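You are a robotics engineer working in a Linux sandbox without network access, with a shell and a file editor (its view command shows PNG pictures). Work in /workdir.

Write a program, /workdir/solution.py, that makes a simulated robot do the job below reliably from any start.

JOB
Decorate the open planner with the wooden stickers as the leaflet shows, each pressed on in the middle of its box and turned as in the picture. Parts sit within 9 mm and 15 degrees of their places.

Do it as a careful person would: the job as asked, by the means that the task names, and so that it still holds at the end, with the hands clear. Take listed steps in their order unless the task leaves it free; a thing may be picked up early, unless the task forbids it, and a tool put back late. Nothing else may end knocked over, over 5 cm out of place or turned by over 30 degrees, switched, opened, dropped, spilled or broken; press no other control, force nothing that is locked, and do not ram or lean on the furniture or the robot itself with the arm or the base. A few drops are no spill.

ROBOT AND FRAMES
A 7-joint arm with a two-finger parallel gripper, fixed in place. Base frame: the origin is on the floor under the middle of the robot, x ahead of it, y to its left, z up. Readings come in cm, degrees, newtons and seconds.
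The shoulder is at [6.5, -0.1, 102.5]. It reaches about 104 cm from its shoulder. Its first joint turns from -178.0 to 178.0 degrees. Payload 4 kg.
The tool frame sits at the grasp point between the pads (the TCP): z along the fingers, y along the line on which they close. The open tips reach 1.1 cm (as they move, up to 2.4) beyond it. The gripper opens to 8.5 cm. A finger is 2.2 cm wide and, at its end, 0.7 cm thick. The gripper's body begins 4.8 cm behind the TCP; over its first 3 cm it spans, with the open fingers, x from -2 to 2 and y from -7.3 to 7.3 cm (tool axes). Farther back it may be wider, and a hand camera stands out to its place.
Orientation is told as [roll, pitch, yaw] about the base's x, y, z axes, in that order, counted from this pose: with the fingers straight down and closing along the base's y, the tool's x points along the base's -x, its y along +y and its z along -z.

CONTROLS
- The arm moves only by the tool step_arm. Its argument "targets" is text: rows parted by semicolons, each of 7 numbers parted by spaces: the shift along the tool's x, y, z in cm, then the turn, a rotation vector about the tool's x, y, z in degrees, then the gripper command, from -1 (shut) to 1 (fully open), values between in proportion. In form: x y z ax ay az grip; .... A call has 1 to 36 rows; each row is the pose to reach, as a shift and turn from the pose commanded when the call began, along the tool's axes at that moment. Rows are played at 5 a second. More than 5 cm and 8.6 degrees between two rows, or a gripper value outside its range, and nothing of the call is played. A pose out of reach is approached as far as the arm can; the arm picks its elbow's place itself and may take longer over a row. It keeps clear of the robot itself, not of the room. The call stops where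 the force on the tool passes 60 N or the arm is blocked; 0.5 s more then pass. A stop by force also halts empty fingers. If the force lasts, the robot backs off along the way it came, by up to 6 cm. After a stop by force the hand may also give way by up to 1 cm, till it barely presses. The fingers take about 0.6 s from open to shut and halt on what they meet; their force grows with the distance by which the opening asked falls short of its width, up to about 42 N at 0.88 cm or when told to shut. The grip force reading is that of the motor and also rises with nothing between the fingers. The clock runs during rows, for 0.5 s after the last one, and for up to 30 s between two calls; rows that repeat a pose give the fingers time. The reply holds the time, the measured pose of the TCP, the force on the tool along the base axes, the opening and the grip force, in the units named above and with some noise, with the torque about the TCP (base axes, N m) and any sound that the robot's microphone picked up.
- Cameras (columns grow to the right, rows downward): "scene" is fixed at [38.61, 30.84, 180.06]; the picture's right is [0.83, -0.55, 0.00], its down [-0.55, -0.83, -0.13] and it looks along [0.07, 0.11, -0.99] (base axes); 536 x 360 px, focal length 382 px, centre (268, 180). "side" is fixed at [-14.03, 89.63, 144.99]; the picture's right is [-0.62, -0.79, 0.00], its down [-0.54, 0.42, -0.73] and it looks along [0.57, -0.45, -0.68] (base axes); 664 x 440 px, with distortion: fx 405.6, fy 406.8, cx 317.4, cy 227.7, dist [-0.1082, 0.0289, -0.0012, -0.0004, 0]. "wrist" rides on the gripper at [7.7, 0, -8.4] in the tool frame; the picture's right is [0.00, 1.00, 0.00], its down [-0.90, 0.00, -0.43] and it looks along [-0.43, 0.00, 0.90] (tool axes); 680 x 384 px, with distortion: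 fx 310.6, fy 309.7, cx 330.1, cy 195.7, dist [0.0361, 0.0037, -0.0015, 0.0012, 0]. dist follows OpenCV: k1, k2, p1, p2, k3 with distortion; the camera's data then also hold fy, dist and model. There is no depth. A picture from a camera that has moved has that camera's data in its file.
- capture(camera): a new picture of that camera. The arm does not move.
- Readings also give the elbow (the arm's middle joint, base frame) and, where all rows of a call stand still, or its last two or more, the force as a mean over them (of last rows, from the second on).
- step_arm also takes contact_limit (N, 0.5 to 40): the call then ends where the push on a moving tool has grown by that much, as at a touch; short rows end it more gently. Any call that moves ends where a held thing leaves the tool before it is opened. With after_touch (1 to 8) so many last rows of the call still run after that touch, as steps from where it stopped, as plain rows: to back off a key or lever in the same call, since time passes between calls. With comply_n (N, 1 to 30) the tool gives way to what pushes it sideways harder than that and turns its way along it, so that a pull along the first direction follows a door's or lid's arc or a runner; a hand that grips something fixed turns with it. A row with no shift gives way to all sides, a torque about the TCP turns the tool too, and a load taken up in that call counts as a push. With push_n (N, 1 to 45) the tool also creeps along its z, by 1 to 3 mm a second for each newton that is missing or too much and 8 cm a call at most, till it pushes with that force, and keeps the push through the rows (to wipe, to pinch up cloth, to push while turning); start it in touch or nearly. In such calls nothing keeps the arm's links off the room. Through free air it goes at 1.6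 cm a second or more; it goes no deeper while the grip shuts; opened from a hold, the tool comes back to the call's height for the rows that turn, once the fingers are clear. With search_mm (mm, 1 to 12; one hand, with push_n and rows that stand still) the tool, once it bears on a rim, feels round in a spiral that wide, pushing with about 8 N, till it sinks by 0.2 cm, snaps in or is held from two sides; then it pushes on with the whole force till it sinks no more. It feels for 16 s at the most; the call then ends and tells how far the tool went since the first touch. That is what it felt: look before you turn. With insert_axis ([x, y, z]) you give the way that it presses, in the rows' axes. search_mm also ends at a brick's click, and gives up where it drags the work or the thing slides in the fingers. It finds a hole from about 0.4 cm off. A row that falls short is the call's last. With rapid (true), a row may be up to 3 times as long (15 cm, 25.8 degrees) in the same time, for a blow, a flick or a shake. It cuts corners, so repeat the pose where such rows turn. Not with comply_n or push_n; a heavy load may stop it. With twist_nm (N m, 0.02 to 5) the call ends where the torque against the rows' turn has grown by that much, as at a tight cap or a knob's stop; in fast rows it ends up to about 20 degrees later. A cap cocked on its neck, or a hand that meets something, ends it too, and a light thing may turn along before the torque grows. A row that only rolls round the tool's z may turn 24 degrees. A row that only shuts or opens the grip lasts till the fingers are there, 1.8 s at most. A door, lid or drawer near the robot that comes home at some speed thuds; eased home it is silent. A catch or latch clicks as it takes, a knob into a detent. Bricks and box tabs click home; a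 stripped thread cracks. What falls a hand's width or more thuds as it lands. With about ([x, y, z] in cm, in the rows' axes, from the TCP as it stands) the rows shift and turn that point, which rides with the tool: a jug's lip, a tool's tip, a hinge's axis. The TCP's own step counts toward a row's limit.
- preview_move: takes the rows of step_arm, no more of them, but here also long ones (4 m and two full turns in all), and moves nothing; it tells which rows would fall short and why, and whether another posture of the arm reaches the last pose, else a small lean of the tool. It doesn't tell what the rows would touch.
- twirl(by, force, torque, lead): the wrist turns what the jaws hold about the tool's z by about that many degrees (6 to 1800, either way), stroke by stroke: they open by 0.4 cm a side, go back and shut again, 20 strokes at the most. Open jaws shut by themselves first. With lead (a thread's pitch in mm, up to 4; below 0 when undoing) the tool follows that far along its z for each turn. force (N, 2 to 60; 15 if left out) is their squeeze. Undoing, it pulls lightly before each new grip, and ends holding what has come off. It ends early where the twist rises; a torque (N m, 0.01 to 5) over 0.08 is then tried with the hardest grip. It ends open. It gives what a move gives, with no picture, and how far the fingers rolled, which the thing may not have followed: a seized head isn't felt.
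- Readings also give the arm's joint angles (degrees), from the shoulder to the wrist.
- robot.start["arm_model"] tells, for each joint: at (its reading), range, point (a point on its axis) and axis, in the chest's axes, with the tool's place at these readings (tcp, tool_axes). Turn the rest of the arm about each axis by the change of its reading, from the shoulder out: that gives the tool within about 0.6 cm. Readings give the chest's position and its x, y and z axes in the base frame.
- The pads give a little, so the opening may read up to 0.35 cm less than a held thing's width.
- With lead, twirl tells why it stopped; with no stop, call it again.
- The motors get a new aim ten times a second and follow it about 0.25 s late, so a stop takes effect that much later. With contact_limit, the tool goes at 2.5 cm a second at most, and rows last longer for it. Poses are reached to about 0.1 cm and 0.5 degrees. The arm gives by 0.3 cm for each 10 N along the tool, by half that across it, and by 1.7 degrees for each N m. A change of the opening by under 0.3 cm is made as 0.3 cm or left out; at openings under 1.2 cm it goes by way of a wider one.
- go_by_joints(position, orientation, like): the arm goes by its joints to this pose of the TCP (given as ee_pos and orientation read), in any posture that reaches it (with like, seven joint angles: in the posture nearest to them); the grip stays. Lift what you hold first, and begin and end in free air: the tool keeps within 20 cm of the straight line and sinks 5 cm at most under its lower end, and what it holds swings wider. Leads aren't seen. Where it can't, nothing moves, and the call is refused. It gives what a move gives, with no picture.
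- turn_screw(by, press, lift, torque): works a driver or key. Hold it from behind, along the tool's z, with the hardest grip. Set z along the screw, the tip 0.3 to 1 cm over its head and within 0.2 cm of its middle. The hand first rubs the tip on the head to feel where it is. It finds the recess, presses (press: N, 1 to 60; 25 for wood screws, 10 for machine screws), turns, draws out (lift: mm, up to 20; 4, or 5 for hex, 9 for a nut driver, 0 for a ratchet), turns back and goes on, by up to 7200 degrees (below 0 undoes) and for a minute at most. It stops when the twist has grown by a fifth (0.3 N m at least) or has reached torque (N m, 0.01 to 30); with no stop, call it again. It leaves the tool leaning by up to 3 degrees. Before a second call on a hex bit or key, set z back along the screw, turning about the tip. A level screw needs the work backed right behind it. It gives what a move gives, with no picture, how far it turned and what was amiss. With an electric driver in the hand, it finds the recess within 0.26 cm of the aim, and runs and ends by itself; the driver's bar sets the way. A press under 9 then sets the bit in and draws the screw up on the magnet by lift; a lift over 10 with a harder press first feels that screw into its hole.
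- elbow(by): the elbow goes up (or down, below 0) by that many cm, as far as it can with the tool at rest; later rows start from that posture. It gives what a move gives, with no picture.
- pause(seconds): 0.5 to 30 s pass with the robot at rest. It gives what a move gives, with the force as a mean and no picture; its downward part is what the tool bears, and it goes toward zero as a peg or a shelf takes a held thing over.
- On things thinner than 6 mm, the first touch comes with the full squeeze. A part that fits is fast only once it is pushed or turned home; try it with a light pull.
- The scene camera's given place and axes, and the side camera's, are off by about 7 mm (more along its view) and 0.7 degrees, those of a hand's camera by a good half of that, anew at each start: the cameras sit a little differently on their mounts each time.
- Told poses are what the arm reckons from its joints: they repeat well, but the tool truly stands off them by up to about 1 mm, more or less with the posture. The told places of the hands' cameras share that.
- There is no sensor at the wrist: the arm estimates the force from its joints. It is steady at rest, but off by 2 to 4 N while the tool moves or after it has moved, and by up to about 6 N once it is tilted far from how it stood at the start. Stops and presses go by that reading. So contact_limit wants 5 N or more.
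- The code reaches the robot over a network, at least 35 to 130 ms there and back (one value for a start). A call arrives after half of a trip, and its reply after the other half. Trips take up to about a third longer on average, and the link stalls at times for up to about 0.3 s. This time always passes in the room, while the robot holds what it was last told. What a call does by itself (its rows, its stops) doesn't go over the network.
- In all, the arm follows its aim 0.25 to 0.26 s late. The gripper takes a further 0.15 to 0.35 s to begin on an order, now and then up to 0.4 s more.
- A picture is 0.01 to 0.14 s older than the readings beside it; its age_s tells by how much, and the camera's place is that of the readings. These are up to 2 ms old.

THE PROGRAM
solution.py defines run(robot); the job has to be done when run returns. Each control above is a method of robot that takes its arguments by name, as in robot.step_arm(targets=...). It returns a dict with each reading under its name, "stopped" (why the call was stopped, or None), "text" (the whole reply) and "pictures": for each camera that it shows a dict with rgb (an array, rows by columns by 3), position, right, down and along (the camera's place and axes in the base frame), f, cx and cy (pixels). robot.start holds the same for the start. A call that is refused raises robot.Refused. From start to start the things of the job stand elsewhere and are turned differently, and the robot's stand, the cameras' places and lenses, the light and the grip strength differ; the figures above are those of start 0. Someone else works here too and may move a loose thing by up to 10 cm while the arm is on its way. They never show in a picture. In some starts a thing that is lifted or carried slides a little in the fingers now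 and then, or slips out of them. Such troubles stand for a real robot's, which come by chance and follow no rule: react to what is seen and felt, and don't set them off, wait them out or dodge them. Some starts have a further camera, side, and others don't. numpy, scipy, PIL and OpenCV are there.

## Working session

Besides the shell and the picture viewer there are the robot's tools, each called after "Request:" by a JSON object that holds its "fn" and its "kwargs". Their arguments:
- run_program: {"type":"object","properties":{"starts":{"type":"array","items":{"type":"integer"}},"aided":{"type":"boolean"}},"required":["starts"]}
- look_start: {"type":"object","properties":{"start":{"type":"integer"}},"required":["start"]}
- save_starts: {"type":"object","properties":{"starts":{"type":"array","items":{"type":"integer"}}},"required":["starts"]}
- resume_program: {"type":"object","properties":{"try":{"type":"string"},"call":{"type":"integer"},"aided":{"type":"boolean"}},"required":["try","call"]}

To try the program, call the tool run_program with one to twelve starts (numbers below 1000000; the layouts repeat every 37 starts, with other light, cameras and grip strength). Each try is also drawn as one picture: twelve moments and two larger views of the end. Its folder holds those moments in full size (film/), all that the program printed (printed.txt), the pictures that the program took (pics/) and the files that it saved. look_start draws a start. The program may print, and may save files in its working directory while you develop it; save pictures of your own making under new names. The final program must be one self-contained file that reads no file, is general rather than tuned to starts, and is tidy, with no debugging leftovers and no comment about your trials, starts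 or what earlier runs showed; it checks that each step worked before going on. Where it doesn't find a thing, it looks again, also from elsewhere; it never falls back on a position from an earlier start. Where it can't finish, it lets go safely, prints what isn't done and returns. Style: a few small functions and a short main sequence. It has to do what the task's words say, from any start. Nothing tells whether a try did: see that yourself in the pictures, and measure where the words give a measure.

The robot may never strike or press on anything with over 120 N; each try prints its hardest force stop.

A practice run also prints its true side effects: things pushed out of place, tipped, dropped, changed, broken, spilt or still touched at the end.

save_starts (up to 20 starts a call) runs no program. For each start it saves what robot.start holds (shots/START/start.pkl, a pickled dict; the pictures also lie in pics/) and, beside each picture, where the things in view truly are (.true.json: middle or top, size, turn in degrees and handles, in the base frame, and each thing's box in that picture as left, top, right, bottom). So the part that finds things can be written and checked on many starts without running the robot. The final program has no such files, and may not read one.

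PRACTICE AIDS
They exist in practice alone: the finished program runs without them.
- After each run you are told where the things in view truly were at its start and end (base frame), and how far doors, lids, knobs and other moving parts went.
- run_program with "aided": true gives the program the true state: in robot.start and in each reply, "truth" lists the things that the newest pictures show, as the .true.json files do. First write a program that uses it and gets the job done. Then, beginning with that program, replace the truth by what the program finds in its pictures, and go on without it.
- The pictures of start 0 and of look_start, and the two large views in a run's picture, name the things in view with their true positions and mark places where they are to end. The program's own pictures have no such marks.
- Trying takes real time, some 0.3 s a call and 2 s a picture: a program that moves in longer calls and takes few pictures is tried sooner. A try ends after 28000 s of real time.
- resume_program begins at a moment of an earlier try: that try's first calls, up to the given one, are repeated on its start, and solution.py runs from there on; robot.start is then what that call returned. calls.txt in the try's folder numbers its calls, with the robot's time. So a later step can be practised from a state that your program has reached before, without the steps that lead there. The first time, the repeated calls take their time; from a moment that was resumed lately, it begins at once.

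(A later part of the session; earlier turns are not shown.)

```bash
cd /workdir && sed -n 1,480p solution.py
```

```text
"""Decorates the open planner with the wooden stickers as the leaflet shows.

The wrist camera finds the planner and the leaflet by their printed lines. The drawings on the leaflet tell what each
sticker looks like and where it goes. Each sticker is then picked, laid in its box, checked and pressed on.
Lengths are in cm, angles in degrees, forces in N.
"""
from itertools import product

import cv2
import numpy as np
from scipy.ndimage import binary_fill_holes, map_coordinates
from scipy.optimize import least_squares
from scipy.sparse.csgraph import dijkstra
from scipy.spatial import Delaunay, KDTree
from scipy.spatial.transform import Rotation

# The planner's print, about the middle of its spine. The leaflet shows the same, enlarged and on a slope.
COLUMNS, LEFT_ROWS, RIGHT_ROWS = (1.5, 6.45, 11.4), (-8.35, -3.15, 2.05), (-8.35, -4.35, -0.35, 3.65, 7.65)
LINES = np.reshape([[-x, LEFT_ROWS[0], -x, LEFT_ROWS[-1]] for x in COLUMNS]
                   + [[-COLUMNS[0], y, -COLUMNS[-1], y] for y in LEFT_ROWS + RIGHT_ROWS[-1:]]
                   + [[COLUMNS[0], y, COLUMNS[-1], y] for y in RIGHT_ROWS]
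                   + [[COLUMNS[1], RIGHT_ROWS[0], COLUMNS[1], RIGHT_ROWS[-1]]], (-1, 2, 2))
DISCS = np.reshape([[-1.1, y, 1.1, y] for y in np.linspace(-7.8, 7.8, 7)], (-1, 2, 2))
SPINE = np.array([[[0, -8.8], [0, 8.8]]])
LEAFLET_SCALE, LEAFLET_TILT = 1.42, 60

# Sizes, and heights over the page, whose own height is measured.
PLANNER, BOARD, DISC, THICKNESS = np.array([25.1, 19]), np.array([23, 16]), np.array([2.4, 0.4]), 0.45
RAIL_LENGTH, RAIL_WIDTH, RAIL_HEIGHT, RAIL_OFFSET = 22, 1.0, 1.0, 4.2
PAGE_GUESS, TABLE, RAIL_TOP, DISC_TOP, LEAFLET_MIDDLE, CARRY, HOVER = 75, -1.2, 0.6, 1.2, 11.2, 2.0, 7

# The hand: from the TCP to the fingertips, from these to the wrist, and from the wrist to the shoulder at most and at least.
TIP, HAND, ARM, FOLDED = 2.33, 33.3, 72.8, 28
FINGER_WIDTH, FINGER_THICKNESS, FULL_OPENING, MARGIN = 2.2, 0.7, 8.5, 0.25
CORNERS = np.array([[1, 1], [1, -1], [-1, -1], [-1, 1]])
UP, DOWNWARD, CLEAR_SIGHT = np.array([0, 0, 1.0]), np.diag([-1.0, 1, -1]), np.array([-0.26, 0, 0.966])

# Under load the arm gives upward and outward: the way in which it gives, and the force per cm.
GIVE, STIFFNESS = np.array([0.3, 0, 0.954]), 13

# The two presses, and the length and number of pushes that may free a sticker.
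FIRM_PRESS, LIGHT_PRESS, SWEEP, MOST_SWEEPS = 20, 9, 3, 6

# Scores at which a thing counts as seen; the errors at which a sticker counts as in its place and as lying flat.
SOME_LINES, GOOD_LINES, GOOD_BOARD, FAIR_MATCH, GOOD_MATCH = 0.35, 0.7, 0.55, 0.55, 0.75
GOOD_PLACE, GOOD_TURN, LEANING = 0.4, 7, 13


class Trouble(Exception):
    """The job can't go on."""


# Geometry

def wrap(angle, period=360):
    return (angle + period / 2) % period - period / 2


def pose(x=0, y=0, z=0, yaw=0, tilt=0, roll=0, scale=1):
    """A 4 x 4 frame, turned about the vertical, then about its own x, then about its own z."""
    frame = np.eye(4)
    frame[:3, :3] = Rotation.from_euler('ZXZ', [yaw, tilt, roll], degrees=True).as_matrix() * scale
    frame[:3, 3] = x, y, z
    return frame


def origin(frame):
    return frame[:3, 3]


def distance(frame, other):
    return np.linalg.norm(origin(frame) - origin(other))


def placed(frame, point):
    return pose(*point - origin(frame)) @ frame


def yaw_of(frame):
    return np.degrees(np.arctan2(frame[1, 0], frame[0, 0]))


def tilt_of(frame):
    return np.degrees(np.arctan2(np.hypot(*frame[:2, 2]), frame[2, 2]))


def outof(frame, points):
    """Points given in the frame, as they lie outside it."""
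    points = np.asarray(points, float)
    return points @ frame[:3, :points.shape[-1]].T + origin(frame)


def into(frame, points):
    return outof(np.linalg.inv(frame), points)


def sample(segments, count):
    """So many points along each segment."""
    return np.linspace(segments[:, 0], segments[:, 1], 2 * count + 1, axis=1)[:, 1::2].reshape(-1, 2)


def resample(values, along, at):
    return np.column_stack([np.interp(at, along, column) for column in values.T])


def rim(corners, count=20):
    return sample(np.stack([corners, np.roll(corners, 1, axis=0)], axis=1), count)


def edge(frame, size):
    """Points round a rectangle."""
    return outof(frame, rim(CORNERS * size / 2, int(3 * max(size))))


def depth_in(frame, size, points):
    """How far each of the points lies inside a rectangle; below 0 outside."""
    return (np.divide(size, 2) - abs(into(frame, points)[..., :2])).min(-1)


def crowding(obstacles, frame, size):
    """How deep obstacles that stand about as high as the frame reach into a rectangle there."""
    return depth_in(frame, size, obstacles[obstacles[:, 2] > frame[2, 3] - THICKNESS / 2]).max(initial=0)


def highest(obstacles, points, radius, floor):
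    """For each point, the height of the highest obstacle within radius, or the floor."""
    return np.array([obstacles[near, 2].max(initial=floor) for near in KDTree(obstacles[:, :2]).query_ball_point(points, radius)])


def cheapest_path(points, costs, start, goal, stride):
    """The points on the cheapest way from start to goal; costs are per cm."""
    tree = KDTree(points)
    strides = tree.sparse_distance_matrix(tree, stride).tocsr().multiply(costs)
    onward = dijkstra(strides, indices=tree.query(goal)[1], return_predecessors=True)[1]
    path = [tree.query(start)[1]]
    while onward[path[-1]] >= 0:
        path.append(onward[path[-1]])
    return np.vstack([start, points[path[1:-1]], goal])


def footprint(opening):
    """The room that the fingers need, with a margin."""
    return FINGER_WIDTH + 2 * MARGIN, opening + 2 * FINGER_THICKNESS + 2 * MARGIN


def best(results):
    return max(results, key=lambda result: result[0])


# Pictures

class View:
    """An undistorted picture with its camera. mount is the camera's shift and turn from where it is told to be."""

    def __init__(self, picture, mount):
        self.position, self.mount = np.array(picture['position']), mount
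        self.axes = np.array([picture['right'], picture['down'], picture['along']])
        self.eye = self.position - mount[:3] @ self.axes
        self.lens = np.array([[picture['f'], 0, picture['cx']], [0, picture.get('fy', picture['f']), picture['cy']], [0, 0, 1]])
        maps = cv2.initUndistortRectifyMap(self.lens, np.array(picture.get('dist', np.zeros(5))), None, self.lens,
                                           picture['rgb'].shape[1::-1], cv2.CV_32FC1)
        self.rgb = cv2.remap(picture['rgb'], *maps, cv2.INTER_CUBIC).astype(np.float32)
        grey, tones = self.rgb.mean(2, keepdims=True), 160 * np.log((self.rgb + 40) / 150)
        self.colour = cv2.GaussianBlur(4 * tones - 3 * tones.mean(2, keepdims=True), (0, 0), 0.6)
        self.wood = cv2.GaussianBlur((self.rgb[..., 0] - self.rgb[..., 2]) / (grey[..., 0] + 40), (0, 0), 1.5)
        grey = cv2.GaussianBlur(grey, (0, 0), 0.7) + 1
        paper = cv2.morphologyEx(grey, cv2.MORPH_CLOSE, np.ones((7, 7)))
        self.lit = paper > 0.4 * np.percentile(paper, 90)
        self.ink = (1 - grey / paper) * self.lit

    def homography(self, frame, mount=None):
        mount = self.mount if mount is None else mount
        axes = Rotation.from_rotvec(mount[3:], degrees=True).as_matrix() @ self.axes
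        return self.lens @ np.column_stack([axes @ frame[:3, :2], axes @ (origin(frame) - self.position) + mount[:3]])

    def pixels(self, frame, points, mount=None):
        homography = self.homography(frame, mount)
        rays = points @ homography[:, :2].T + homography[:, 2]
        return rays[..., :2] / np.maximum(rays[..., 2:], 1e-3)

    def flatten(self, image, frame, size, res):
        """What the image shows on the frame's plane, at res pixels to the cm."""
        width, height = (round(length * res) for length in size)
        grid = np.array([[1, 0, -(width - 1) / 2], [0, -1, (height - 1) / 2], [0, 0, res]]) / res
        return cv2.warpPerspective(image, self.homography(frame) @ grid, (width, height),
                                   flags=cv2.INTER_LINEAR | cv2.WARP_INVERSE_MAP)


class Pattern:
    """A flat picture to look for, with the mask of what counts in it and the contrast that is mere noise.
    How brightly it is lit doesn't count; if it may be shaded, nor does a slope in that light."""

    def __init__(self, image, mask, res, noise, shaded=False):
        self.mask, self.res, self.noise = np.float32(mask), res, noise
        lights = np.float32([mask, *np.indices(mask.shape) * mask] if shaded else [mask])
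        self.lights = np.linalg.qr(lights.reshape(len(lights), -1).T)[0].T.reshape(lights.shape).copy()
        self.kernel = np.float32(np.atleast_3d(image) * mask[..., None])
        self.kernel -= np.tensordot(self.lights, np.tensordot(self.lights, self.kernel), (0, 0))
        self.kernel /= np.linalg.norm(self.kernel)

    def match(self, view, image, frame, leeway):
        """The best correlation within leeway of the frame, and the frame shifted there."""
        size = np.array(self.mask.shape[::-1]) / self.res + np.multiply(leeway, 2)
        flat, count = np.atleast_3d(view.flatten(image, frame, size, self.res)), self.mask.sum()

        def sums(values, kernel=self.mask):
            return cv2.matchTemplate(values, kernel, cv2.TM_CCORR)
        spread = sums(np.sum(flat ** 2, 2)) - sum(sums(channel, light) ** 2 for channel in cv2.split(flat) for light in self.lights)
        scores = sums(flat, self.kernel) / np.sqrt(np.maximum(spread, 0) + count * self.noise ** 2)
        _, score, _, (column, row) = cv2.minMaxLoc(scores)
        return score, frame @ pose(crest(scores[row], column) / self.res, -crest(scores[:, column], row) / self.res)


def crest(values, peak):
    """Where the values peak, between their samples, counted from the middle one."""
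    before, top, after = np.pad(values, 1, 'reflect')[peak:peak + 3]
    return peak + (after - before) / (4 * top - 2 * before - 2 * after + 1e-6) - (len(values) - 1) / 2


def draw(segments, size, res):
    drawing = np.zeros([round(length * res) for length in size[::-1]], np.float32)
    for start, end in np.round((segments * [1, -1] + np.divide(size, 2)) * res - 0.5).astype(int):
        cv2.line(drawing, start, end, 1)
    return drawing


def line_guesses(view, frames, leeway):
    """The likeliest places of the planner's print near these trial frames."""
    drawing = draw(np.concatenate([LINES, DISCS, SPINE]), (25, 19), 16)
    drawing = cv2.resize(drawing, None, fx=0.25, fy=0.25, interpolation=cv2.INTER_AREA)
    pattern = Pattern(cv2.GaussianBlur(drawing, (0, 0), 0.8), cv2.dilate(drawing, np.ones((5, 5))) > 0, 4, 0.01)
    ink = cv2.GaussianBlur(np.minimum(view.ink, 0.12), (0, 0), 1.5)
    matches = sorted((pattern.match(view, ink, frame, leeway) for frame in frames), key=lambda match: -match[0])
    return [frame for _, frame in matches[:10]]


def trace_lines(view, frame, mount, reach, least):
    """Seeks ink across the printed lines, up to reach away. Gives the share that has some, of what is in sight or of
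    least; those points; the ink's pixels; and for each the cm across the line per pixel."""
    points = sample(LINES, 20)
    normals = np.repeat(np.sign(LINES[:, 1] - LINES[:, 0])[:, ::-1], 20, axis=0)
    steps = np.linspace(-1, 1, 31)
    tracks = view.pixels(frame, points[:, None] + normals[:, None] * reach * steps[:, None], mount)
    ink = map_coordinates(view.ink, tracks.T[::-1], order=1).T
    peak = np.arange(len(points)), (ink * (1 - 0.6 * steps ** 2)).argmax(1)
    seen = map_coordinates(view.lit, tracks[:, 15].T[::-1], order=0)
    good = seen & (ink[peak] - ink[:, [0, -1]].min(1) > 0.04) & (abs(steps[peak[1]]) < 0.65)
    across = (tracks[:, -1] - tracks[:, 0])[good]
    return (good.sum() / max(seen.sum(), least * len(points)), points[good], tracks[peak][good],
            across * 2 * reach / np.sum(across ** 2, 1, keepdims=True))


def adjust(views, traces, model, values, guess, firmness, slack):
    """The values at which the lines, placed by model(values) -> (frame, mount), lie on the traced ink.
    firmness holds each value to its guess."""
    def errors(trial):
        frame, mount = model(trial)
        return np.concatenate([np.sum((view.pixels(frame, points, mount) - ink) * across, 1)
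                               for view, (_, points, ink, across) in zip(views, traces)] + [(trial - guess) * firmness])
    return least_squares(errors, values, loss='cauchy', f_scale=slack, max_nfev=20).x


def fit_lines(view, model, guess, firmness, least):
    """Fits the frame model(values) to the view. Gives the share of the lines that agree, and the frame."""
    values = guess
    for reach in (0.8, 0.6, 0.4, 0.25, 0.2):
        trace = trace_lines(view, model(values), None, reach, least)
        if trace[0] < 0.2:
            break
        values = adjust([view], [trace], lambda v: (model(v), None), values, guess, firmness, reach / 4)
    return trace[0], model(values)


def fit_planner(view, guess, least=0.8):
    return fit_lines(view, lambda v: pose(*v), [*origin(guess), yaw_of(guess)], [0, 0, 0.1, 0], least)


def fit_leaflet(view, guess, least=0.8):
    values = [*origin(guess), yaw_of(guess), LEAFLET_TILT, 0]
    return fit_lines(view, lambda v: pose(*v, LEAFLET_SCALE), values, [0, 0, 0, 0, 0.1, 0.1], least)


def find_planner(view, near):
    frames = [pose(*near, yaw) for yaw in range(0, 360, 3)]
    return best(fit_planner(view, guess) for guess in line_guesses(view, frames, 25))


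def find_leaflet(view, height):
    camera = pose(*view.eye[:2], height, np.degrees(np.arctan2(-view.axes[2, 0], view.axes[2, 1])))
    frames = [camera @ pose(0, ahead, 0, turn, LEAFLET_TILT, 0, LEAFLET_SCALE)
              for turn in range(-40, 41, 4) for ahead in np.arange(20, 75, 1.2)]
    return best(fit_leaflet(view, guess) for guess in line_guesses(view, frames, (18, 1.5)))


def find_board(view, guess, leeway, turns, res=4):
    """A sticker board is a rectangle of wood with other colours round it."""
    image = np.pad(np.ones(BOARD[::-1] * res), 2 * res)
    pattern = Pattern(image, image >= 0, res, 0.04)
    return best(pattern.match(view, view.wood, guess @ pose(yaw=turn), leeway) for turn in turns)


def read_drawings(view, leaflet, res=20):
    """For each sticker drawn on the leaflet, its place on the planner and its mask about that place."""
    size = np.array([24.4, 18])
    flat = cv2.GaussianBlur(view.flatten(view.rgb, leaflet, size, res), (0, 0), 0.6) + 1
    paper = cv2.morphologyEx(cv2.medianBlur(flat, 5), cv2.MORPH_CLOSE, np.ones((4 * res, 4 * res)))
    dark = (1 - flat / cv2.blur(paper, (res, res))).max(2)
    dark -= np.median(dark)
    lines = draw(LINES, size, res)
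    marks = (dark > 0.4 * np.median(dark[lines > 0])) & (cv2.dilate(lines, np.ones((7, 7))) == 0)
    marks[:, abs(np.arange(marks.shape[1]) / res - size[0] / 2) < COLUMNS[0]] = False
    marks = cv2.morphologyEx(marks.astype(np.uint8), cv2.MORPH_CLOSE, np.ones((3, 3)))
    for contour in cv2.findContours(marks, cv2.RETR_EXTERNAL, cv2.CHAIN_APPROX_NONE)[0]:
        mask = cv2.drawContours(np.zeros_like(marks), [contour], 0, 1, cv2.FILLED)
        mask = cv2.morphologyEx(mask, cv2.MORPH_CLOSE, cv2.getStructuringElement(cv2.MORPH_ELLIPSE, (9, 9)))
        mask = cv2.morphologyEx(binary_fill_holes(mask).astype(np.uint8), cv2.MORPH_OPEN, np.ones((3, 3)))
        x, y, width, height = cv2.boundingRect(mask)
        if 1.5 * res < min(width, height) and max(width, height) < 4.8 * res and mask.sum() > 0.3 * width * height:
            place = pose((x + width / 2) / res - size[0] / 2, size[1] / 2 - (y + height / 2) / res)
            yield place, mask[y:y + height, x:x + width], res


class Sticker:
    """What the leaflet tells of a sticker, and where it was last seen: frame is the middle of its face."""

    def __init__(self, view, leaflet, place, mask, res):
        self.place, self.frame, self.pressed, self.taken_back, self.sweeps = place, None, False, False, 0
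        size = np.array(mask.shape[::-1]) / res
        self.patterns = []
        for pattern_res in (8, 16):
            image = view.flatten(view.colour, leaflet @ place, size, pattern_res)
            inner = cv2.erode(mask, cv2.getStructuringElement(cv2.MORPH_ELLIPSE, (5, 5)), borderValue=0)
            inner = cv2.resize(inner * 255, image.shape[1::-1], interpolation=cv2.INTER_AREA) > 127
            self.patterns.append(Pattern(image, inner, pattern_res, 5, shaded=True))
        hull = cv2.convexHull(cv2.findNonZero(cv2.erode(mask, np.ones((3, 3)), borderValue=0)))[:, 0]
        self.outline = rim(((hull + 0.5) / res - size / 2) * [1, -1])

    def __str__(self):
        return 'the sticker for the box at ({:.0f}, {:.0f}) cm on the planner'.format(*origin(self.place))

    def grasps(self):
        """Frames of the hand in the sticker's, each with the width there and a cost that is low for a square, central hold."""
        for angle in range(0, 360, 5):
            x, y = into(pose(yaw=angle), self.outline)[:, :2].T
            width, near, far = np.ptp(y), x[y < y.min() + 0.07], x[y > y.max() - 0.07]
            held = np.clip(near.mean(), far.min(), far.max())
            held = np.clip(held, near.min(), near.max()), held
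            skew = max(near.min() - far.max(), far.min() - near.max(), -0.4) / width
            for middle in np.clip([0, -0.5, 0.5], max(held) - 0.6, min(held) + 0.6):
                yield pose(yaw=angle) @ pose(middle, (y.min() + y.max()) / 2), width, 3 * skew + 0.2 * width + 0.5 * abs(middle)

    def refine(self, view, guess, leeway=0.4, most_turn=12):
        return best(self.patterns[1].match(view, view.colour, guess @ pose(yaw=turn), leeway)
                    for turn in np.arange(-most_turn, most_turn + 1, 1.5))

    def find(self, view, guess, leeway):
        """The best match at any turn; of turns that fit about equally, the one nearest to the guess."""
        rough = best(self.patterns[0].match(view, view.colour, guess @ pose(yaw=turn), leeway) for turn in range(0, 360, 10))[1]
        anyhow, near = self.refine(view, rough), self.refine(view, placed(guess, origin(rough)), most_turn=36)
        return near if near[0] > anyhow[0] - 0.05 else anyhow

    def tip_to_fit(self, views, frame):
        """The score and frame of the sticker in these views, tipped step by step for as long as it then fits better."""
        def fit(trial):
            matches = [self.refine(view, trial, 0.3, 3) for view in views]
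            return np.mean([score for score, _ in matches]), matches[-1][1]
        match = fit(frame)
        while (tipped := best(fit(match[1] @ pose(yaw=way, tilt=9, roll=-way)) for way in range(0, 360, 45)))[0] > match[0] + 0.008:
            match = tipped
        return match


class Board:
    """A sticker board: where it was last seen, and how far the robot has slid it."""

    def __init__(self, frame):
        self.frame, self.slid = frame, np.zeros(3)

    @property
    def displaced(self):
        return np.linalg.norm(self.slid) > 1.5

    @property
    def rails(self):
        return [self.frame @ pose(0, side * RAIL_OFFSET, RAIL_HEIGHT) for side in (-1, 1)]


# The arm

class Arm:
    """Moves the point between the fingertips. The tool has a turn about its axis and a lean away from the shoulder."""

    def __init__(self, robot):
        self.robot, self.state, self.opening, self.mount = robot, robot.start, FULL_OPENING, np.zeros(6)
        self.shoulder = np.add(robot.start['chest position'], [*robot.start['arm_model']['point'][0][:2], 0])
        self.camera = (robot.start['pictures']['wrist']['position'] - self.tip) @ self.axes

    @property
    def axes(self):
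        return Rotation.from_euler('xyz', self.state['orientation'], degrees=True).as_matrix() @ DOWNWARD

    @property
    def tip(self):
        return self.state['ee_pos'] + TIP * self.axes[:, 2]

    @property
    def frame(self):
        """The frame at the fingertips, with z back up the fingers."""
        return np.vstack([np.column_stack([self.axes @ DOWNWARD, self.tip]), [0, 0, 0, 1]])

    @property
    def holding(self):
        return self.opening == 0 and self.state['opening'] > 0.5

    def bearing(self, point):
        x, y, _ = np.transpose(point - self.shoulder)
        return np.degrees(np.arctan2(y, x))

    def facing(self, point):
        """A level frame at the point, with x away from the shoulder."""
        return pose(*point, self.bearing(point))

    def turn_for(self, frame):
        return wrap(yaw_of(frame) - self.bearing(origin(frame)) + 180)

    def attitude(self, point, turn, lean):
        return Rotation.from_euler('ZYZ', np.transpose([self.bearing(point), -lean, turn - 180]), degrees=True).as_matrix() @ DOWNWARD

    def spare(self, point, lean=0):
        """How much farther the arm could stretch when at this point."""
        return ARM - np.linalg.norm(point - HAND * self.attitude(point, 0, lean)[:, 2] - self.shoulder)

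    def least_lean(self, point):
        return next((lean for lean in np.arange(0, 60, 0.5) if self.spare(point, lean) >= 0), 60)

    def play(self, rows, **options):
        """Plays rows of shift and rotation; tells whether they ran to their end."""
        grip = min(2 * self.opening / FULL_OPENING - 1, 1)
        targets = '; '.join(' '.join(f'{value:.3f}' for value in (*row, grip)) for row in rows)
        self.state = self.robot.step_arm(targets=targets, **options)
        return not self.state['stopped']

    def move(self, points, turn=None, lean=None):
        """Goes to a point, or through several, leaning no more than it must unless told to; tells whether it got there."""
        path, axes = np.vstack([self.tip, points]), self.axes
        lean_now = np.degrees(np.arctan2(self.facing(path[0])[:3, 0] @ axes[:, 2], -axes[2, 2]))
        turn_now = -yaw_of(self.attitude(path[0], 0, lean_now).T @ axes)
        turn, lean = turn_now if turn is None else turn, self.least_lean(path[-1]) if lean is None else lean
        along = np.append(0, np.cumsum(np.linalg.norm(np.diff(path, axis=0), axis=1)))
        path = resample(path, along, np.linspace(0, along[-1], 200))
        attitudes = self.attitude(path, *np.linspace([turn_now, lean_now], [turn, lean], 200).T)
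        rows = np.column_stack([(path - TIP * attitudes[:, :, 2] - self.state['ee_pos']) @ axes,
                                Rotation.from_matrix(axes.T @ attitudes).as_rotvec(degrees=True)])
        rows[0] = 0
        steps = np.linalg.norm(np.diff(rows, axis=0).reshape(-1, 2, 3), axis=2) / [1.5 if self.holding else 3.8, 7.5]
        along = np.append(0, np.cumsum(steps.max(1)))
        ticks = np.linspace(0, along[-1], int(along[-1]) + 2)[1:]
        if not self.play(resample(rows, along, ticks[:20])):
            return False
        if len(ticks) > 20 and (np.linalg.norm(self.tip - path[0]) > 1 or not np.allclose(self.axes, axes, atol=0.1)):
            return self.move(path[along > ticks[19]], turn, lean)
        return np.linalg.norm(self.tip - path[-1]) < 0.8

    def shift(self, way, step, **options):
        """Shifts the tool without turning it, by step cm a row."""
        shares = np.linspace(0, 1, int(np.linalg.norm(way) / step) + 2)[1:]
        return self.play([[*share * way @ self.axes, 0, 0, 0] for share in shares], **options)

    def touch(self, depth):
        """Sinks by at most depth; tells whether it met something."""
        return not self.shift(-depth * UP, 0.12, contact_limit=6)

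    def push(self, force, opening=0):
        """Pushes on what it touches, against the way the arm gives so that it doesn't drag; gives the force felt."""
        self.opening = opening
        self.play(np.zeros((10, 6)), push_n=force, insert_axis=(-self.facing(self.tip)[:3, :3] @ GIVE @ self.axes).tolist())
        return self.state['force'][2]

    def ease_off(self):
        self.shift(self.facing(self.tip)[:3, :3] @ GIVE * (self.state['force'][2] / STIFFNESS + 0.6), 0.35)
```

```bash
cd /workdir && sed -n 480,960p solution.py
```

```text
        self.shift(self.facing(self.tip)[:3, :3] @ GIVE * (self.state['force'][2] / STIFFNESS + 0.6), 0.35)

    def set_opening(self, opening):
        self.opening = opening
        self.play(np.zeros((3, 6)))

    def look(self):
        self.state = self.robot.pause(seconds=0.5)
        return View(self.robot.capture(camera='wrist')['pictures']['wrist'], self.mount)

    def sees(self, view, frame, radius=0):
        """Whether the view just taken shows all within radius of the frame's middle, above the fingertips."""
        pixels = view.pixels(frame, CORNERS * radius)
        fingertips = view.pixels(self.frame, np.array([-FINGER_WIDTH / 2, 0]))[1]
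        return np.all((0 < pixels) & (pixels < [view.rgb.shape[1], fingertips]))

    def swing(self, point, turn, lean):
        """Goes through free air by the joints, which keeps the elbow up and the wrist from turning over."""
        axes = self.attitude(point, turn, lean)
        try:
            self.state = self.robot.go_by_joints(
                position=(point - TIP * axes[:, 2]).tolist(),
                orientation=Rotation.from_matrix(axes @ DOWNWARD).as_euler('xyz', degrees=True).tolist(),
                like=[float(self.bearing(point)), *self.robot.start['joint angles'][1:6], float(turn)])
        except self.robot.Refused:
            self.move(point, turn, lean)

    def look_at(self, point, away, turn=0, lean=0):
        """A picture from so far away, with the point in the middle of what the fingers leave clear."""
        for lean in sorted(range(80), key=lambda other: abs(other - lean)):
            tip = point
            for _ in range(4):
                tip = point - self.attitude(tip, turn, lean) @ (CLEAR_SIGHT * away + self.camera)
            if 0 <= self.spare(tip, lean) <= ARM - FOLDED:
                break
        self.swing(tip, turn, lean)
        return self.look()


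# The job

class Job:
    """What is known of the things on the table, and the steps of the work."""

    def __init__(self, robot):
        self.arm, self.stickers, self.boards, self.leaflet = Arm(robot), [], [], None
        scene = View(robot.start['pictures']['scene'], np.zeros(6))
        middle = scene.eye + scene.axes[2] * (PAGE_GUESS - scene.eye[2]) / scene.axes[2, 2]
        self.planner = self.arm.facing(middle) @ pose(10)

    def level(self, point, height):
        """The point, at a height over the page."""
        return np.array([*point[:2], self.planner[2, 3] + height])

    def rise(self, height):
        climb = self.level(self.arm.tip, height)[2] - self.arm.tip[2]
        return climb < 0.2 or self.arm.move(self.level(self.arm.tip, height))

    def around(self, point, offsets):
        """Points of the table near this one: so far away from the robot, and so far to its left."""
        return outof(self.arm.facing(self.level(point, 0)), offsets)

    def look_over(self, frame):
        """A picture from above, lengthwise along the frame's x."""
        return self.arm.look_at(origin(frame), 27, wrap(self.arm.turn_for(frame) + 90, 180))

    def seek_planner(self, offsets=((0, 0), (10, 0), (5, 24), (5, -24), (-15, 0), (24, 0))):
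        """Looks for the planner round where it was last seen, and gives a close view of it."""
        self.rise(HOVER)
        self.arm.set_opening(FULL_OPENING)
        for point in self.around(origin(self.planner), offsets):
            share, frame = find_planner(self.arm.look_at(point, 44, lean=15), point)
            if share < SOME_LINES:
                continue
            view = self.look_over(frame)
            share, frame = find_planner(view, origin(frame))
            if share > GOOD_LINES:
                self.planner = pose(*self.level(origin(frame), 0), yaw_of(frame))
                return view
        raise Trouble('the planner was not found')

    def follow_planner(self, view):
        """Corrects the planner's place by a close view; tells whether that shows it about where it was."""
        share, frame = fit_planner(view, self.planner, least=0.25)
        seen = share > GOOD_LINES and distance(frame, self.planner) < 0.8
        if seen:
            self.planner = pose(*self.level(origin(frame), 0), yaw_of(frame))
        return seen

    def calibrate(self):
        """Measures the wrist camera's mounting and the page's height by looking at the planner from several sides."""
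        for _ in range(3):
            self.seek_planner()
            points = self.around(origin(self.planner), ((0, 0), (0, 0), (0, 11), (0, -11), (0, 0)))
            ways = (29, 110), (29, -110), (29, 0), (29, 0), (33, 0, 42)
            views = [self.arm.look_at(point, *way) for point, way in zip(points, ways)]
            traces = [trace_lines(view, find_planner(view, origin(self.planner))[1], None, 0.25, 0.8) for view in views]
            guess = [*origin(self.planner), yaw_of(self.planner), *self.arm.mount]
            values = adjust(views, traces, lambda v: (pose(*v[:4]), v[4:]), guess, guess, [0] * 4 + [0.1] * 6, 0.2)
            if all(trace_lines(view, pose(*values[:4]), values[4:], 0.2, 0.8)[0] > GOOD_LINES for view in views):
                self.planner, self.arm.mount = pose(*values[:4]), values[4:]
                return
        raise Trouble('the wrist camera could not be calibrated')

    def seek_leaflet(self):
        for point in self.around(origin(self.planner), ((22, 0), (18, 22), (18, -22), (5, 35), (5, -35))):
            point = self.level(point, LEAFLET_MIDDLE)
            share, frame = find_leaflet(self.arm.look_at(point, 46, lean=62), point[2])
            if share < SOME_LINES:
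                continue
            share, self.leaflet = fit_leaflet(self.arm.look_at(origin(frame), 34, lean=65), frame)
            if share > GOOD_LINES:
                return
        raise Trouble('the leaflet was not found')

    def read_part(self, aim):
        """The stickers that a close view of this point of the leaflet shows whole, each with its distance from the point."""
        view = self.arm.look_at(outof(self.leaflet, aim), 31, lean=65)
        share, frame = fit_leaflet(view, self.leaflet, least=0.5)
        return [(np.hypot(*place[:2, 3] - aim), Sticker(view, frame, place, *drawing)) for place, *drawing in read_drawings(view, frame)
                if share > GOOD_LINES and self.arm.sees(view, frame @ place, 2.2)]

    def read_leaflet(self):
        """Reads the leaflet quarter by quarter. The stickers nearest to the spine will be done first."""
        for _ in range(3):
            self.seek_leaflet()
            parts = [self.read_part(aim) for aim in product((-COLUMNS[1], COLUMNS[1]), (-5.5, 3.5))]
            if all(parts):
                for _, sticker in sorted(sum(parts, []), key=lambda reading: reading[0]):
                    if all(distance(sticker.place, other.place) > 2 for other in self.stickers):
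                        self.stickers.append(sticker)
                self.stickers.sort(key=lambda sticker: abs(sticker.place[0, 3]))
                return
        raise Trouble('the leaflet could not be read')

    def recognise(self, view, sticker, guess, leeway):
        """Where the view shows this sticker, unless that spot looks more like another one, or is on the hand or the leaflet."""
        score, frame = best(sticker.find(view, pose(*self.level(origin(guess), height + THICKNESS), yaw_of(guess)), leeway)
                            for height in (RAIL_TOP, TABLE / 2))
        if score < GOOD_MATCH + 0.1:
            score, frame = sticker.tip_to_fit([view], frame)
        if score < GOOD_MATCH or not self.arm.sees(view, frame) or into(self.leaflet, origin(frame))[2] < 0:
            return None
        return None if any(other.find(view, frame, 0.6)[0] > score for other in self.stickers if other is not sticker) else frame

    def board_at(self, point):
        return next((board for board in self.boards if depth_in(board.frame, BOARD, point) > 0), None)

    def riders(self, board):
        return [sticker for sticker in self.stickers if sticker.frame is not None and self.board_at(origin(sticker.frame)) is board]

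    def relocate(self, board, frame):
        for sticker in self.riders(board):
            sticker.frame = frame @ np.linalg.inv(board.frame) @ sticker.frame
        board.frame = frame

    def see_board(self, point):
        """Looks for a board near the point, then at it from close by. Gives the board, if there is one."""
        self.rise(HOVER)
        self.arm.set_opening(FULL_OPENING)
        guess = self.arm.facing(self.level(point, RAIL_TOP - RAIL_HEIGHT))
        score, frame = find_board(self.arm.look_at(origin(guess), 40, lean=10), guess, 16, range(-180, 0, 3))
        if score > GOOD_BOARD - 0.1:
            score, frame = find_board(self.look_over(frame), frame, 6, np.arange(-15, 16, 1.5))
        if score < GOOD_BOARD:
            return None
        board = next((board for board in self.boards if distance(board.frame, frame) < 14), None)
        if board is None:
            self.boards.append(board := Board(frame))
        self.relocate(board, frame @ pose(yaw=180 * round((yaw_of(board.frame) - yaw_of(frame)) / 180)))
        return board

    def scan(self, first):
        """Yields close views of the table, each with the frame it is taken of: these points, the boards, and all round."""
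        rest = self.around(origin(self.planner), ((-4, -29), (-4, 29), (0, 0), (-14, -42), (-14, 42), (8, -24), (8, 24), (-15, 0)))
        for count, point in enumerate([*first, *rest]):
            board = self.see_board(point)
            middle = self.arm.facing(point) @ pose(yaw=-90) if board is None or count < len(first) else board.frame
            yield self.look_over(middle), middle

    def survey(self):
        for view, middle in self.scan([]):
            for sticker in self.stickers:
                if sticker.frame is None:
                    sticker.frame = self.recognise(view, sticker, middle, 16)
            if all(sticker.frame is not None for sticker in self.stickers):
                return

    def locate(self, sticker):
        """Sights the sticker from two places, which also gives its height. Gives the view from right above it."""
        arm, views, frames = self.arm, [], [sticker.frame]
        for aside in (7, 0):
            above = self.level(origin(frames[-1]), HOVER)
            across = arm.attitude(above, arm.turn_for(arm.frame), 0)[:, 1]
            self.rise(CARRY)
            arm.move(above - np.copysign(aside, across @ (above - arm.shoulder)) * across)
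            views.append(arm.look())
            frames.append(self.recognise(views[-1], sticker, frames[-1], 4))
            if frames[-1] is None:
                return None
        frames = frames[1:]
        for _ in range(2):
            eyes = [view.eye for view in views]
            rays = [(origin(frame) - eye) / (frame[2, 3] - eye[2]) for frame, eye in zip(frames, eyes)]
            feet = [eye - ray * eye[2] for eye, ray in zip(eyes, rays)]
            height = (feet[1] - feet[0]) @ (rays[0] - rays[1]) / np.sum((rays[0] - rays[1]) ** 2)
            frames = [sticker.refine(view, placed(frame, foot + ray * height))[1] for view, frame, foot, ray in zip(views, frames, feet, rays)]
        if distance(*frames) > 0.35 or not TABLE - 0.3 < height - self.planner[2, 3] < CARRY + 0.5:
            return None
        frame = best(sticker.tip_to_fit(views, frame) for frame in frames)[1]
        sticker.frame = frame if tilt_of(frame) > LEANING else pose(*origin(frame), yaw_of(frame))
        return views[1]

    def seek(self, sticker):
        """Locates the sticker where it was last seen, or else wherever a scan shows it. Gives the view from above it."""
        last = sticker.frame
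        if last is not None and (view := self.locate(sticker)):
            return view
        for view, middle in self.scan([] if last is None else [self.level(origin(last), 0)]):
            sticker.frame = self.recognise(view, sticker, middle if last is None else placed(last, origin(middle)), 16)
            if sticker.frame is not None and (view := self.locate(sticker)):
                return view
        sticker.frame = None

    def obstacles(self, sticker):
        """Points on the upper edges of everything on the table but this sticker."""
        points = [edge(self.planner, PLANNER)] + [edge(self.planner @ pose(*disc.mean(0), DISC_TOP), DISC) for disc in DISCS]
        for board in self.boards:
            points += [edge(board.frame, BOARD)] + [edge(rail, (RAIL_LENGTH, RAIL_WIDTH)) for rail in board.rails]
        for other in self.stickers:
            if other is not sticker and other.frame is not None:
                on_rail = pose(*self.level(origin(other.frame), RAIL_TOP), yaw_of(other.frame))
                points.append(outof((self.planner @ other.place if other.pressed else on_rail) @ pose(z=THICKNESS), other.outline[::4]))
        return np.concatenate(points)

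    def plan_grasp(self, sticker):
        """The hand's frame in the sticker's, and the width there. The pads must hold it squarely, both fingertips must
        rest on what it lies on, and there must be room for the fingers and the wrist's turn, here and in its box."""
        choices, obstacles = [], self.obstacles(sticker)
        rails = [rail for board in self.boards for rail in board.rails
                 if np.all(abs(into(rail, origin(sticker.frame)) - THICKNESS * UP) < [RAIL_LENGTH / 2, 1.5, 0.4])]
        for grasp, width, cost in sticker.grasps():
            for frame in (sticker.frame, self.planner @ sticker.place @ pose(z=THICKNESS)):
                turn = abs(self.arm.turn_for(frame @ grasp))
                cost += 4 * crowding(obstacles, frame @ grasp, footprint(width + 1.2)) + turn / 1000 + max(0, turn - 140) / 10
            for rail in rails:
                for side in (-1, 1):
                    pad = outof(sticker.frame @ grasp, [[end * FINGER_WIDTH / 2, side * (width + 1.2) / 2] for end in (-1, 1)])
                    across = into(pose(*origin(sticker.frame), yaw_of(rail)), pad)[:, 1]
                    cost += 5 * max(0, 0.6 - np.ptp(np.clip(across, -RAIL_WIDTH / 2, RAIL_WIDTH / 2)))
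            if crowding(obstacles, sticker.frame @ grasp, footprint(width + 1.2)) < MARGIN / 2:
                choices.append((-cost, grasp, width))
        return best(choices)[1:] if choices else None

    def pick(self, sticker, grasp, width):
        """Grips the sticker with the fingertips level with its underside, clear of the glue; tells whether it has it."""
        arm, hand = self.arm, sticker.frame @ grasp
        floor = origin(hand) - THICKNESS * UP
        arm.set_opening(width + 1.2)
        if not arm.move(self.level(floor, CARRY + 0.5), arm.turn_for(hand)) or sticker.refine(arm.look(), sticker.frame)[0] < FAIR_MATCH:
            return False
        if not (arm.move(floor + 0.8 * UP, arm.turn_for(hand)) and arm.touch(1.8) and -0.55 < arm.tip[2] - floor[2] < 0.32):
            return False
        arm.set_opening(0)
        if abs(arm.state['opening'] - width) > 0.7:
            arm.set_opening(width + 1.2)
            return False
        arm.shift(0.6 * UP, 0.3)
        return arm.holding

    def carry(self, sticker, hand):
        """Takes the held sticker to above this frame of the hand: low, and over flat ground as far as can be, so that a
        slip does no harm. Tells whether it is still held."""
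        arm, obstacles = self.arm, self.obstacles(sticker)
        ends, table, page = np.array([arm.tip, origin(hand)])[:, :2], self.level(arm.tip, TABLE)[2], self.planner[2, 3]
        grid = ends.mean(0) + np.array(list(product(np.arange(-45, 45, 1.2), repeat=2)))
        too_far = np.linalg.norm(grid - arm.shoulder[:2], axis=1) > np.linalg.norm(ends - arm.shoulder[:2], axis=1).max() + 1.5
        off_area = (Delaunay(obstacles[:, :2]).find_simplex(grid) < 0) & (np.linalg.norm(grid - self.planner[:2, 3], axis=1) > 13)
        path = cheapest_path(grid, 1 + 4 * (highest(obstacles, grid, 1.8, table) - table) + 20 * (too_far | off_area), *ends, 1.8)
        clearance = 0.55 + 2 * np.sin(np.radians(arm.least_lean(origin(hand))))
        path = np.column_stack([path, highest(obstacles, path, 4, page) + clearance])
        if path[0, 2] < arm.tip[2] + 0.2 or arm.move(path[0]):
            arm.move(path[1:], arm.turn_for(hand))
        return arm.holding

    def set_down(self):
        self.arm.touch(min(self.arm.tip[2] - self.level(self.arm.tip, TABLE - 0.3)[2], 4))
        self.arm.set_opening(self.arm.state['opening'] + 1)

    def lay(self, sticker, grasp):
        """Carries the sticker to its box, looks how it sits in the fingers, and sets it down there. If the planner isn't
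        seen there, the sticker goes back to where it lay while the planner is sought."""
        arm, astray = self.arm, False
        if self.carry(sticker, self.planner @ sticker.place @ grasp):
            view, fingers = arm.look(), arm.frame @ pose(z=THICKNESS)
            score, held = sticker.find(view, fingers @ np.linalg.inv(grasp), 1.2)
            if score > FAIR_MATCH:
                grasp = np.linalg.inv(held) @ fingers
            astray = not self.follow_planner(view) and not sticker.taken_back
            if self.carry(sticker, (sticker.frame if astray else self.planner @ sticker.place) @ grasp):
                self.set_down()
        sticker.frame, sticker.taken_back = pose(*arm.tip, yaw_of(arm.frame)) @ np.linalg.inv(grasp), astray
        arm.shift(CARRY * UP, 0.8)
        if astray:
            self.seek_planner()

    def in_place(self, sticker, leniency=1):
        error = np.linalg.inv(self.planner @ sticker.place) @ sticker.frame
        return np.hypot(*error[:2, 3]) < GOOD_PLACE * leniency and abs(yaw_of(error)) < GOOD_TURN * leniency

    def plan_sweep(self, sticker):
        """The hand's frame behind the sticker, and the way from there. The shut fingertips must catch its rim and pass over
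        everything else, and nothing may stand in the sticker's way. Downhill is best."""
        choices, obstacles, outline = [], self.obstacles(sticker), outof(sticker.frame, sticker.outline)
        ground, tips = outline[:, 2].min() - THICKNESS, np.array([FINGER_WIDTH, 2 * FINGER_THICKNESS])
        for heading, aside, turn in product(range(0, 360, 15), (0, -0.4, 0.4), (90, 0)):
            lane, (length, width) = pose(*origin(sticker.frame)[:2], 0, heading) @ pose(0, aside), np.roll(tips, turn // 90)
            x, y, z = into(lane, outline).T
            back = np.where(abs(y) < width / 2, x, np.inf).argmin()
            start = x[back] - length / 2 - 0.4
            passed = depth_in(lane @ pose(start + SWEEP / 2), (SWEEP + length + 0.4, width + 0.4), obstacles) > 0
            height = obstacles[passed, 2].max(initial=ground) + 0.15
            ahead = lane @ pose((x.max() + SWEEP) / 2, (y.min() + y.max()) / 2, ground + THICKNESS)
            merit = 4 * min(z[back] - height, 0.3) - crowding(obstacles, ahead, (x.max() + SWEEP, np.ptp(y) + 0.5))
            merit += sticker.frame[:3, 2] @ lane[:3, 0] + 0.2 * width - 0.3 * abs(aside)
            choices.append((merit, lane @ pose(start, 0, height, turn), SWEEP * lane[:3, 0]))
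        return best(choices)[1:]

    def sweep(self, sticker):
        """Pushes a sticker that leans on something or is hemmed in to where it lies flat and free."""
        arm, (hand, way) = self.arm, self.plan_sweep(sticker)
        start, turn = origin(hand), wrap(arm.turn_for(hand), 180)
        arm.set_opening(0)
        if arm.move(self.level(start, CARRY + 1), turn) and arm.move(start + 0.7 * UP, turn):
            arm.shift((0.15 if arm.touch(1.2) else 0.5) * UP, 0.5)
            arm.shift(way, 0.3, contact_limit=8)
            sticker.frame = pose(*way / 2) @ sticker.frame
        arm.shift(CARRY * UP, 0.8)

    def meet(self, sticker):
        """Sets the fingertips on the sticker in its box; tells whether they met something of its thickness."""
        arm, top = self.arm, self.level(origin(sticker.frame), THICKNESS)
        return arm.move(top + 0.8 * UP) and arm.touch(1.7) and abs(arm.tip[2] - top[2]) < 0.3

    def press(self, sticker):
        """Presses the sticker on with the shut fingertips, firmly and then lightly; tells whether it took the force."""
        self.arm.set_opening(0)
        for force in (FIRM_PRESS, LIGHT_PRESS):
            felt = self.arm.push(force) if self.meet(sticker) else 0
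            self.arm.ease_off()
            if felt < force - 5:
                return False
        return True

    def stays(self, sticker):
        """Looks whether the pressed sticker is still in its box. One that has come away with the fingertips is put back,
        and they are spread on it, which parts them from it; it then needs pressing again."""
        arm, guess = self.arm, placed(sticker.frame, self.level(origin(sticker.frame), THICKNESS))
        for wipes in range(5):
            self.rise(HOVER)
            score, frame = sticker.refine(arm.look(), guess, 1)
            if score > GOOD_MATCH:
                sticker.frame = frame
                return wipes == 0 and self.in_place(sticker, 1.6)
            arm.set_opening(0)
            if not self.meet(sticker):
                break
            arm.push(FIRM_PRESS)
            arm.push(FIRM_PRESS, opening=1.3)
            arm.ease_off()
        return False

    def slide(self, board, way):
        """Takes the board by a free stretch of rail and slides it, with the stickers on it."""
        arm, obstacles = self.arm, self.obstacles(None)
        spots = [rail @ pose(x, 0, THICKNESS) for x in np.arange(-8, 8.1, 0.5) for rail in board.rails]
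        spot = max(spots, key=lambda spot: min(arm.spare(origin(spot)), arm.spare(origin(spot) + way), 1)
                   - 20 * crowding(obstacles, spot, footprint(4)) - 0.05 * distance(spot, board.frame))
        grip, turn = self.level(origin(spot), RAIL_TOP - 0.5), wrap(arm.turn_for(spot), 180)
        lean = max(arm.least_lean(grip), arm.least_lean(grip + way))
        arm.set_opening(RAIL_WIDTH + 2.6)
        if arm.move(self.level(grip, CARRY + 1), turn) and arm.move(grip + 1.2 * UP, turn, lean) and not arm.touch(1.2):
            arm.set_opening(0)
            start = arm.tip
            if abs(arm.state['opening'] - RAIL_WIDTH) < 0.5:
                arm.shift(way, 0.8)
            slid = pose(*(arm.tip - start)[:2])
            self.relocate(board, slid @ board.frame)
            board.slid += origin(slid)
            arm.set_opening(RAIL_WIDTH + 1.5)
        arm.shift(CARRY * UP, 1)

    def draw_nearer(self, board):
        """Slides the board the shortest way that brings its stickers within upright reach and keeps it off the planner."""
        if self.see_board(origin(board.frame)) is not board:
            return
        outline, outward = edge(board.frame, BOARD + [1, 0]), self.arm.facing(origin(board.frame))
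        for length in np.arange(1, 14, 0.5):
            for angle in sorted(range(-70, 71, 5), key=abs):
                way = -length * (outward @ pose(yaw=angle))[:3, 0]
                if (all(self.arm.spare(origin(sticker.frame) + way) > 0.8 for sticker in self.riders(board))
                        and all(depth_in(self.planner, PLANNER, outline + way * share).max() < -0.5 for share in (0.5, 1))):
                    return self.slide(board, way)

    def put_back(self, board):
        for _ in range(3):
            if board.displaced and self.see_board(origin(board.frame)) is board:
                self.slide(board, -board.slid)

    def apply(self, sticker):
        """Looks, and does the next thing that the sticker needs, till it is pressed on."""
        misses = 0
        for _ in range(14):
            view = self.seek(sticker)
            if view is None:
                return
            board = self.board_at(origin(sticker.frame))
            if board is None and depth_in(self.planner, PLANNER, origin(sticker.frame)) > 0 and not self.follow_planner(view):
                self.seek_planner()
            if self.in_place(sticker):
                pressed = self.press(sticker)
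                sticker.pressed = self.stays(sticker) and pressed
                if sticker.pressed:
                    return
            elif board is not None and self.arm.spare(origin(sticker.frame)) < 0:
                self.draw_nearer(board)
            elif tilt_of(sticker.frame) > LEANING or misses == 2 or (plan := self.plan_grasp(sticker)) is None:
                if sticker.sweeps == MOST_SWEEPS:
                    return
                self.sweep(sticker)
                sticker.sweeps, misses = sticker.sweeps + 1, 0
            elif self.pick(sticker, *plan):
                self.lay(sticker, plan[0])
            else:
                misses += 1

    def inspect(self):
        """Checks from above that each pressed sticker lies in its box; one that has left it is no longer taken as pressed."""
        view = self.seek_planner()
        for sticker in self.stickers:
            if sticker.pressed:
                score, sticker.frame = sticker.find(view, self.planner @ sticker.place @ pose(z=THICKNESS), 1.5)
                sticker.pressed = score > FAIR_MATCH and self.in_place(sticker, 2)

    def withdraw(self):
        """Sets down whatever is held and lifts the open hand clear."""
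        if self.arm.holding:
            self.set_down()
        self.rise(2 * HOVER)
        self.arm.set_opening(FULL_OPENING)

    def report(self):
        for sticker in self.stickers:
            if not sticker.pressed:
                print(f'Not done: {sticker} is not pressed on in its place.')
        if any(board.displaced for board in self.boards):
            print('Not done: a sticker board is not back in its place.')


def run(robot):
    job = Job(robot)
    try:
        job.calibrate()
        job.read_leaflet()
        job.survey()
        for _ in range(3):
            for sticker in job.stickers:
                if not sticker.pressed:
                    job.apply(sticker)
            for board in job.boards:
                job.put_back(board)
            job.inspect()
            if all(sticker.pressed for sticker in job.stickers):
                break
    except (Trouble, robot.Refused) as reason:
        print('The job is not done:', reason)
    job.withdraw()
    job.report()
```

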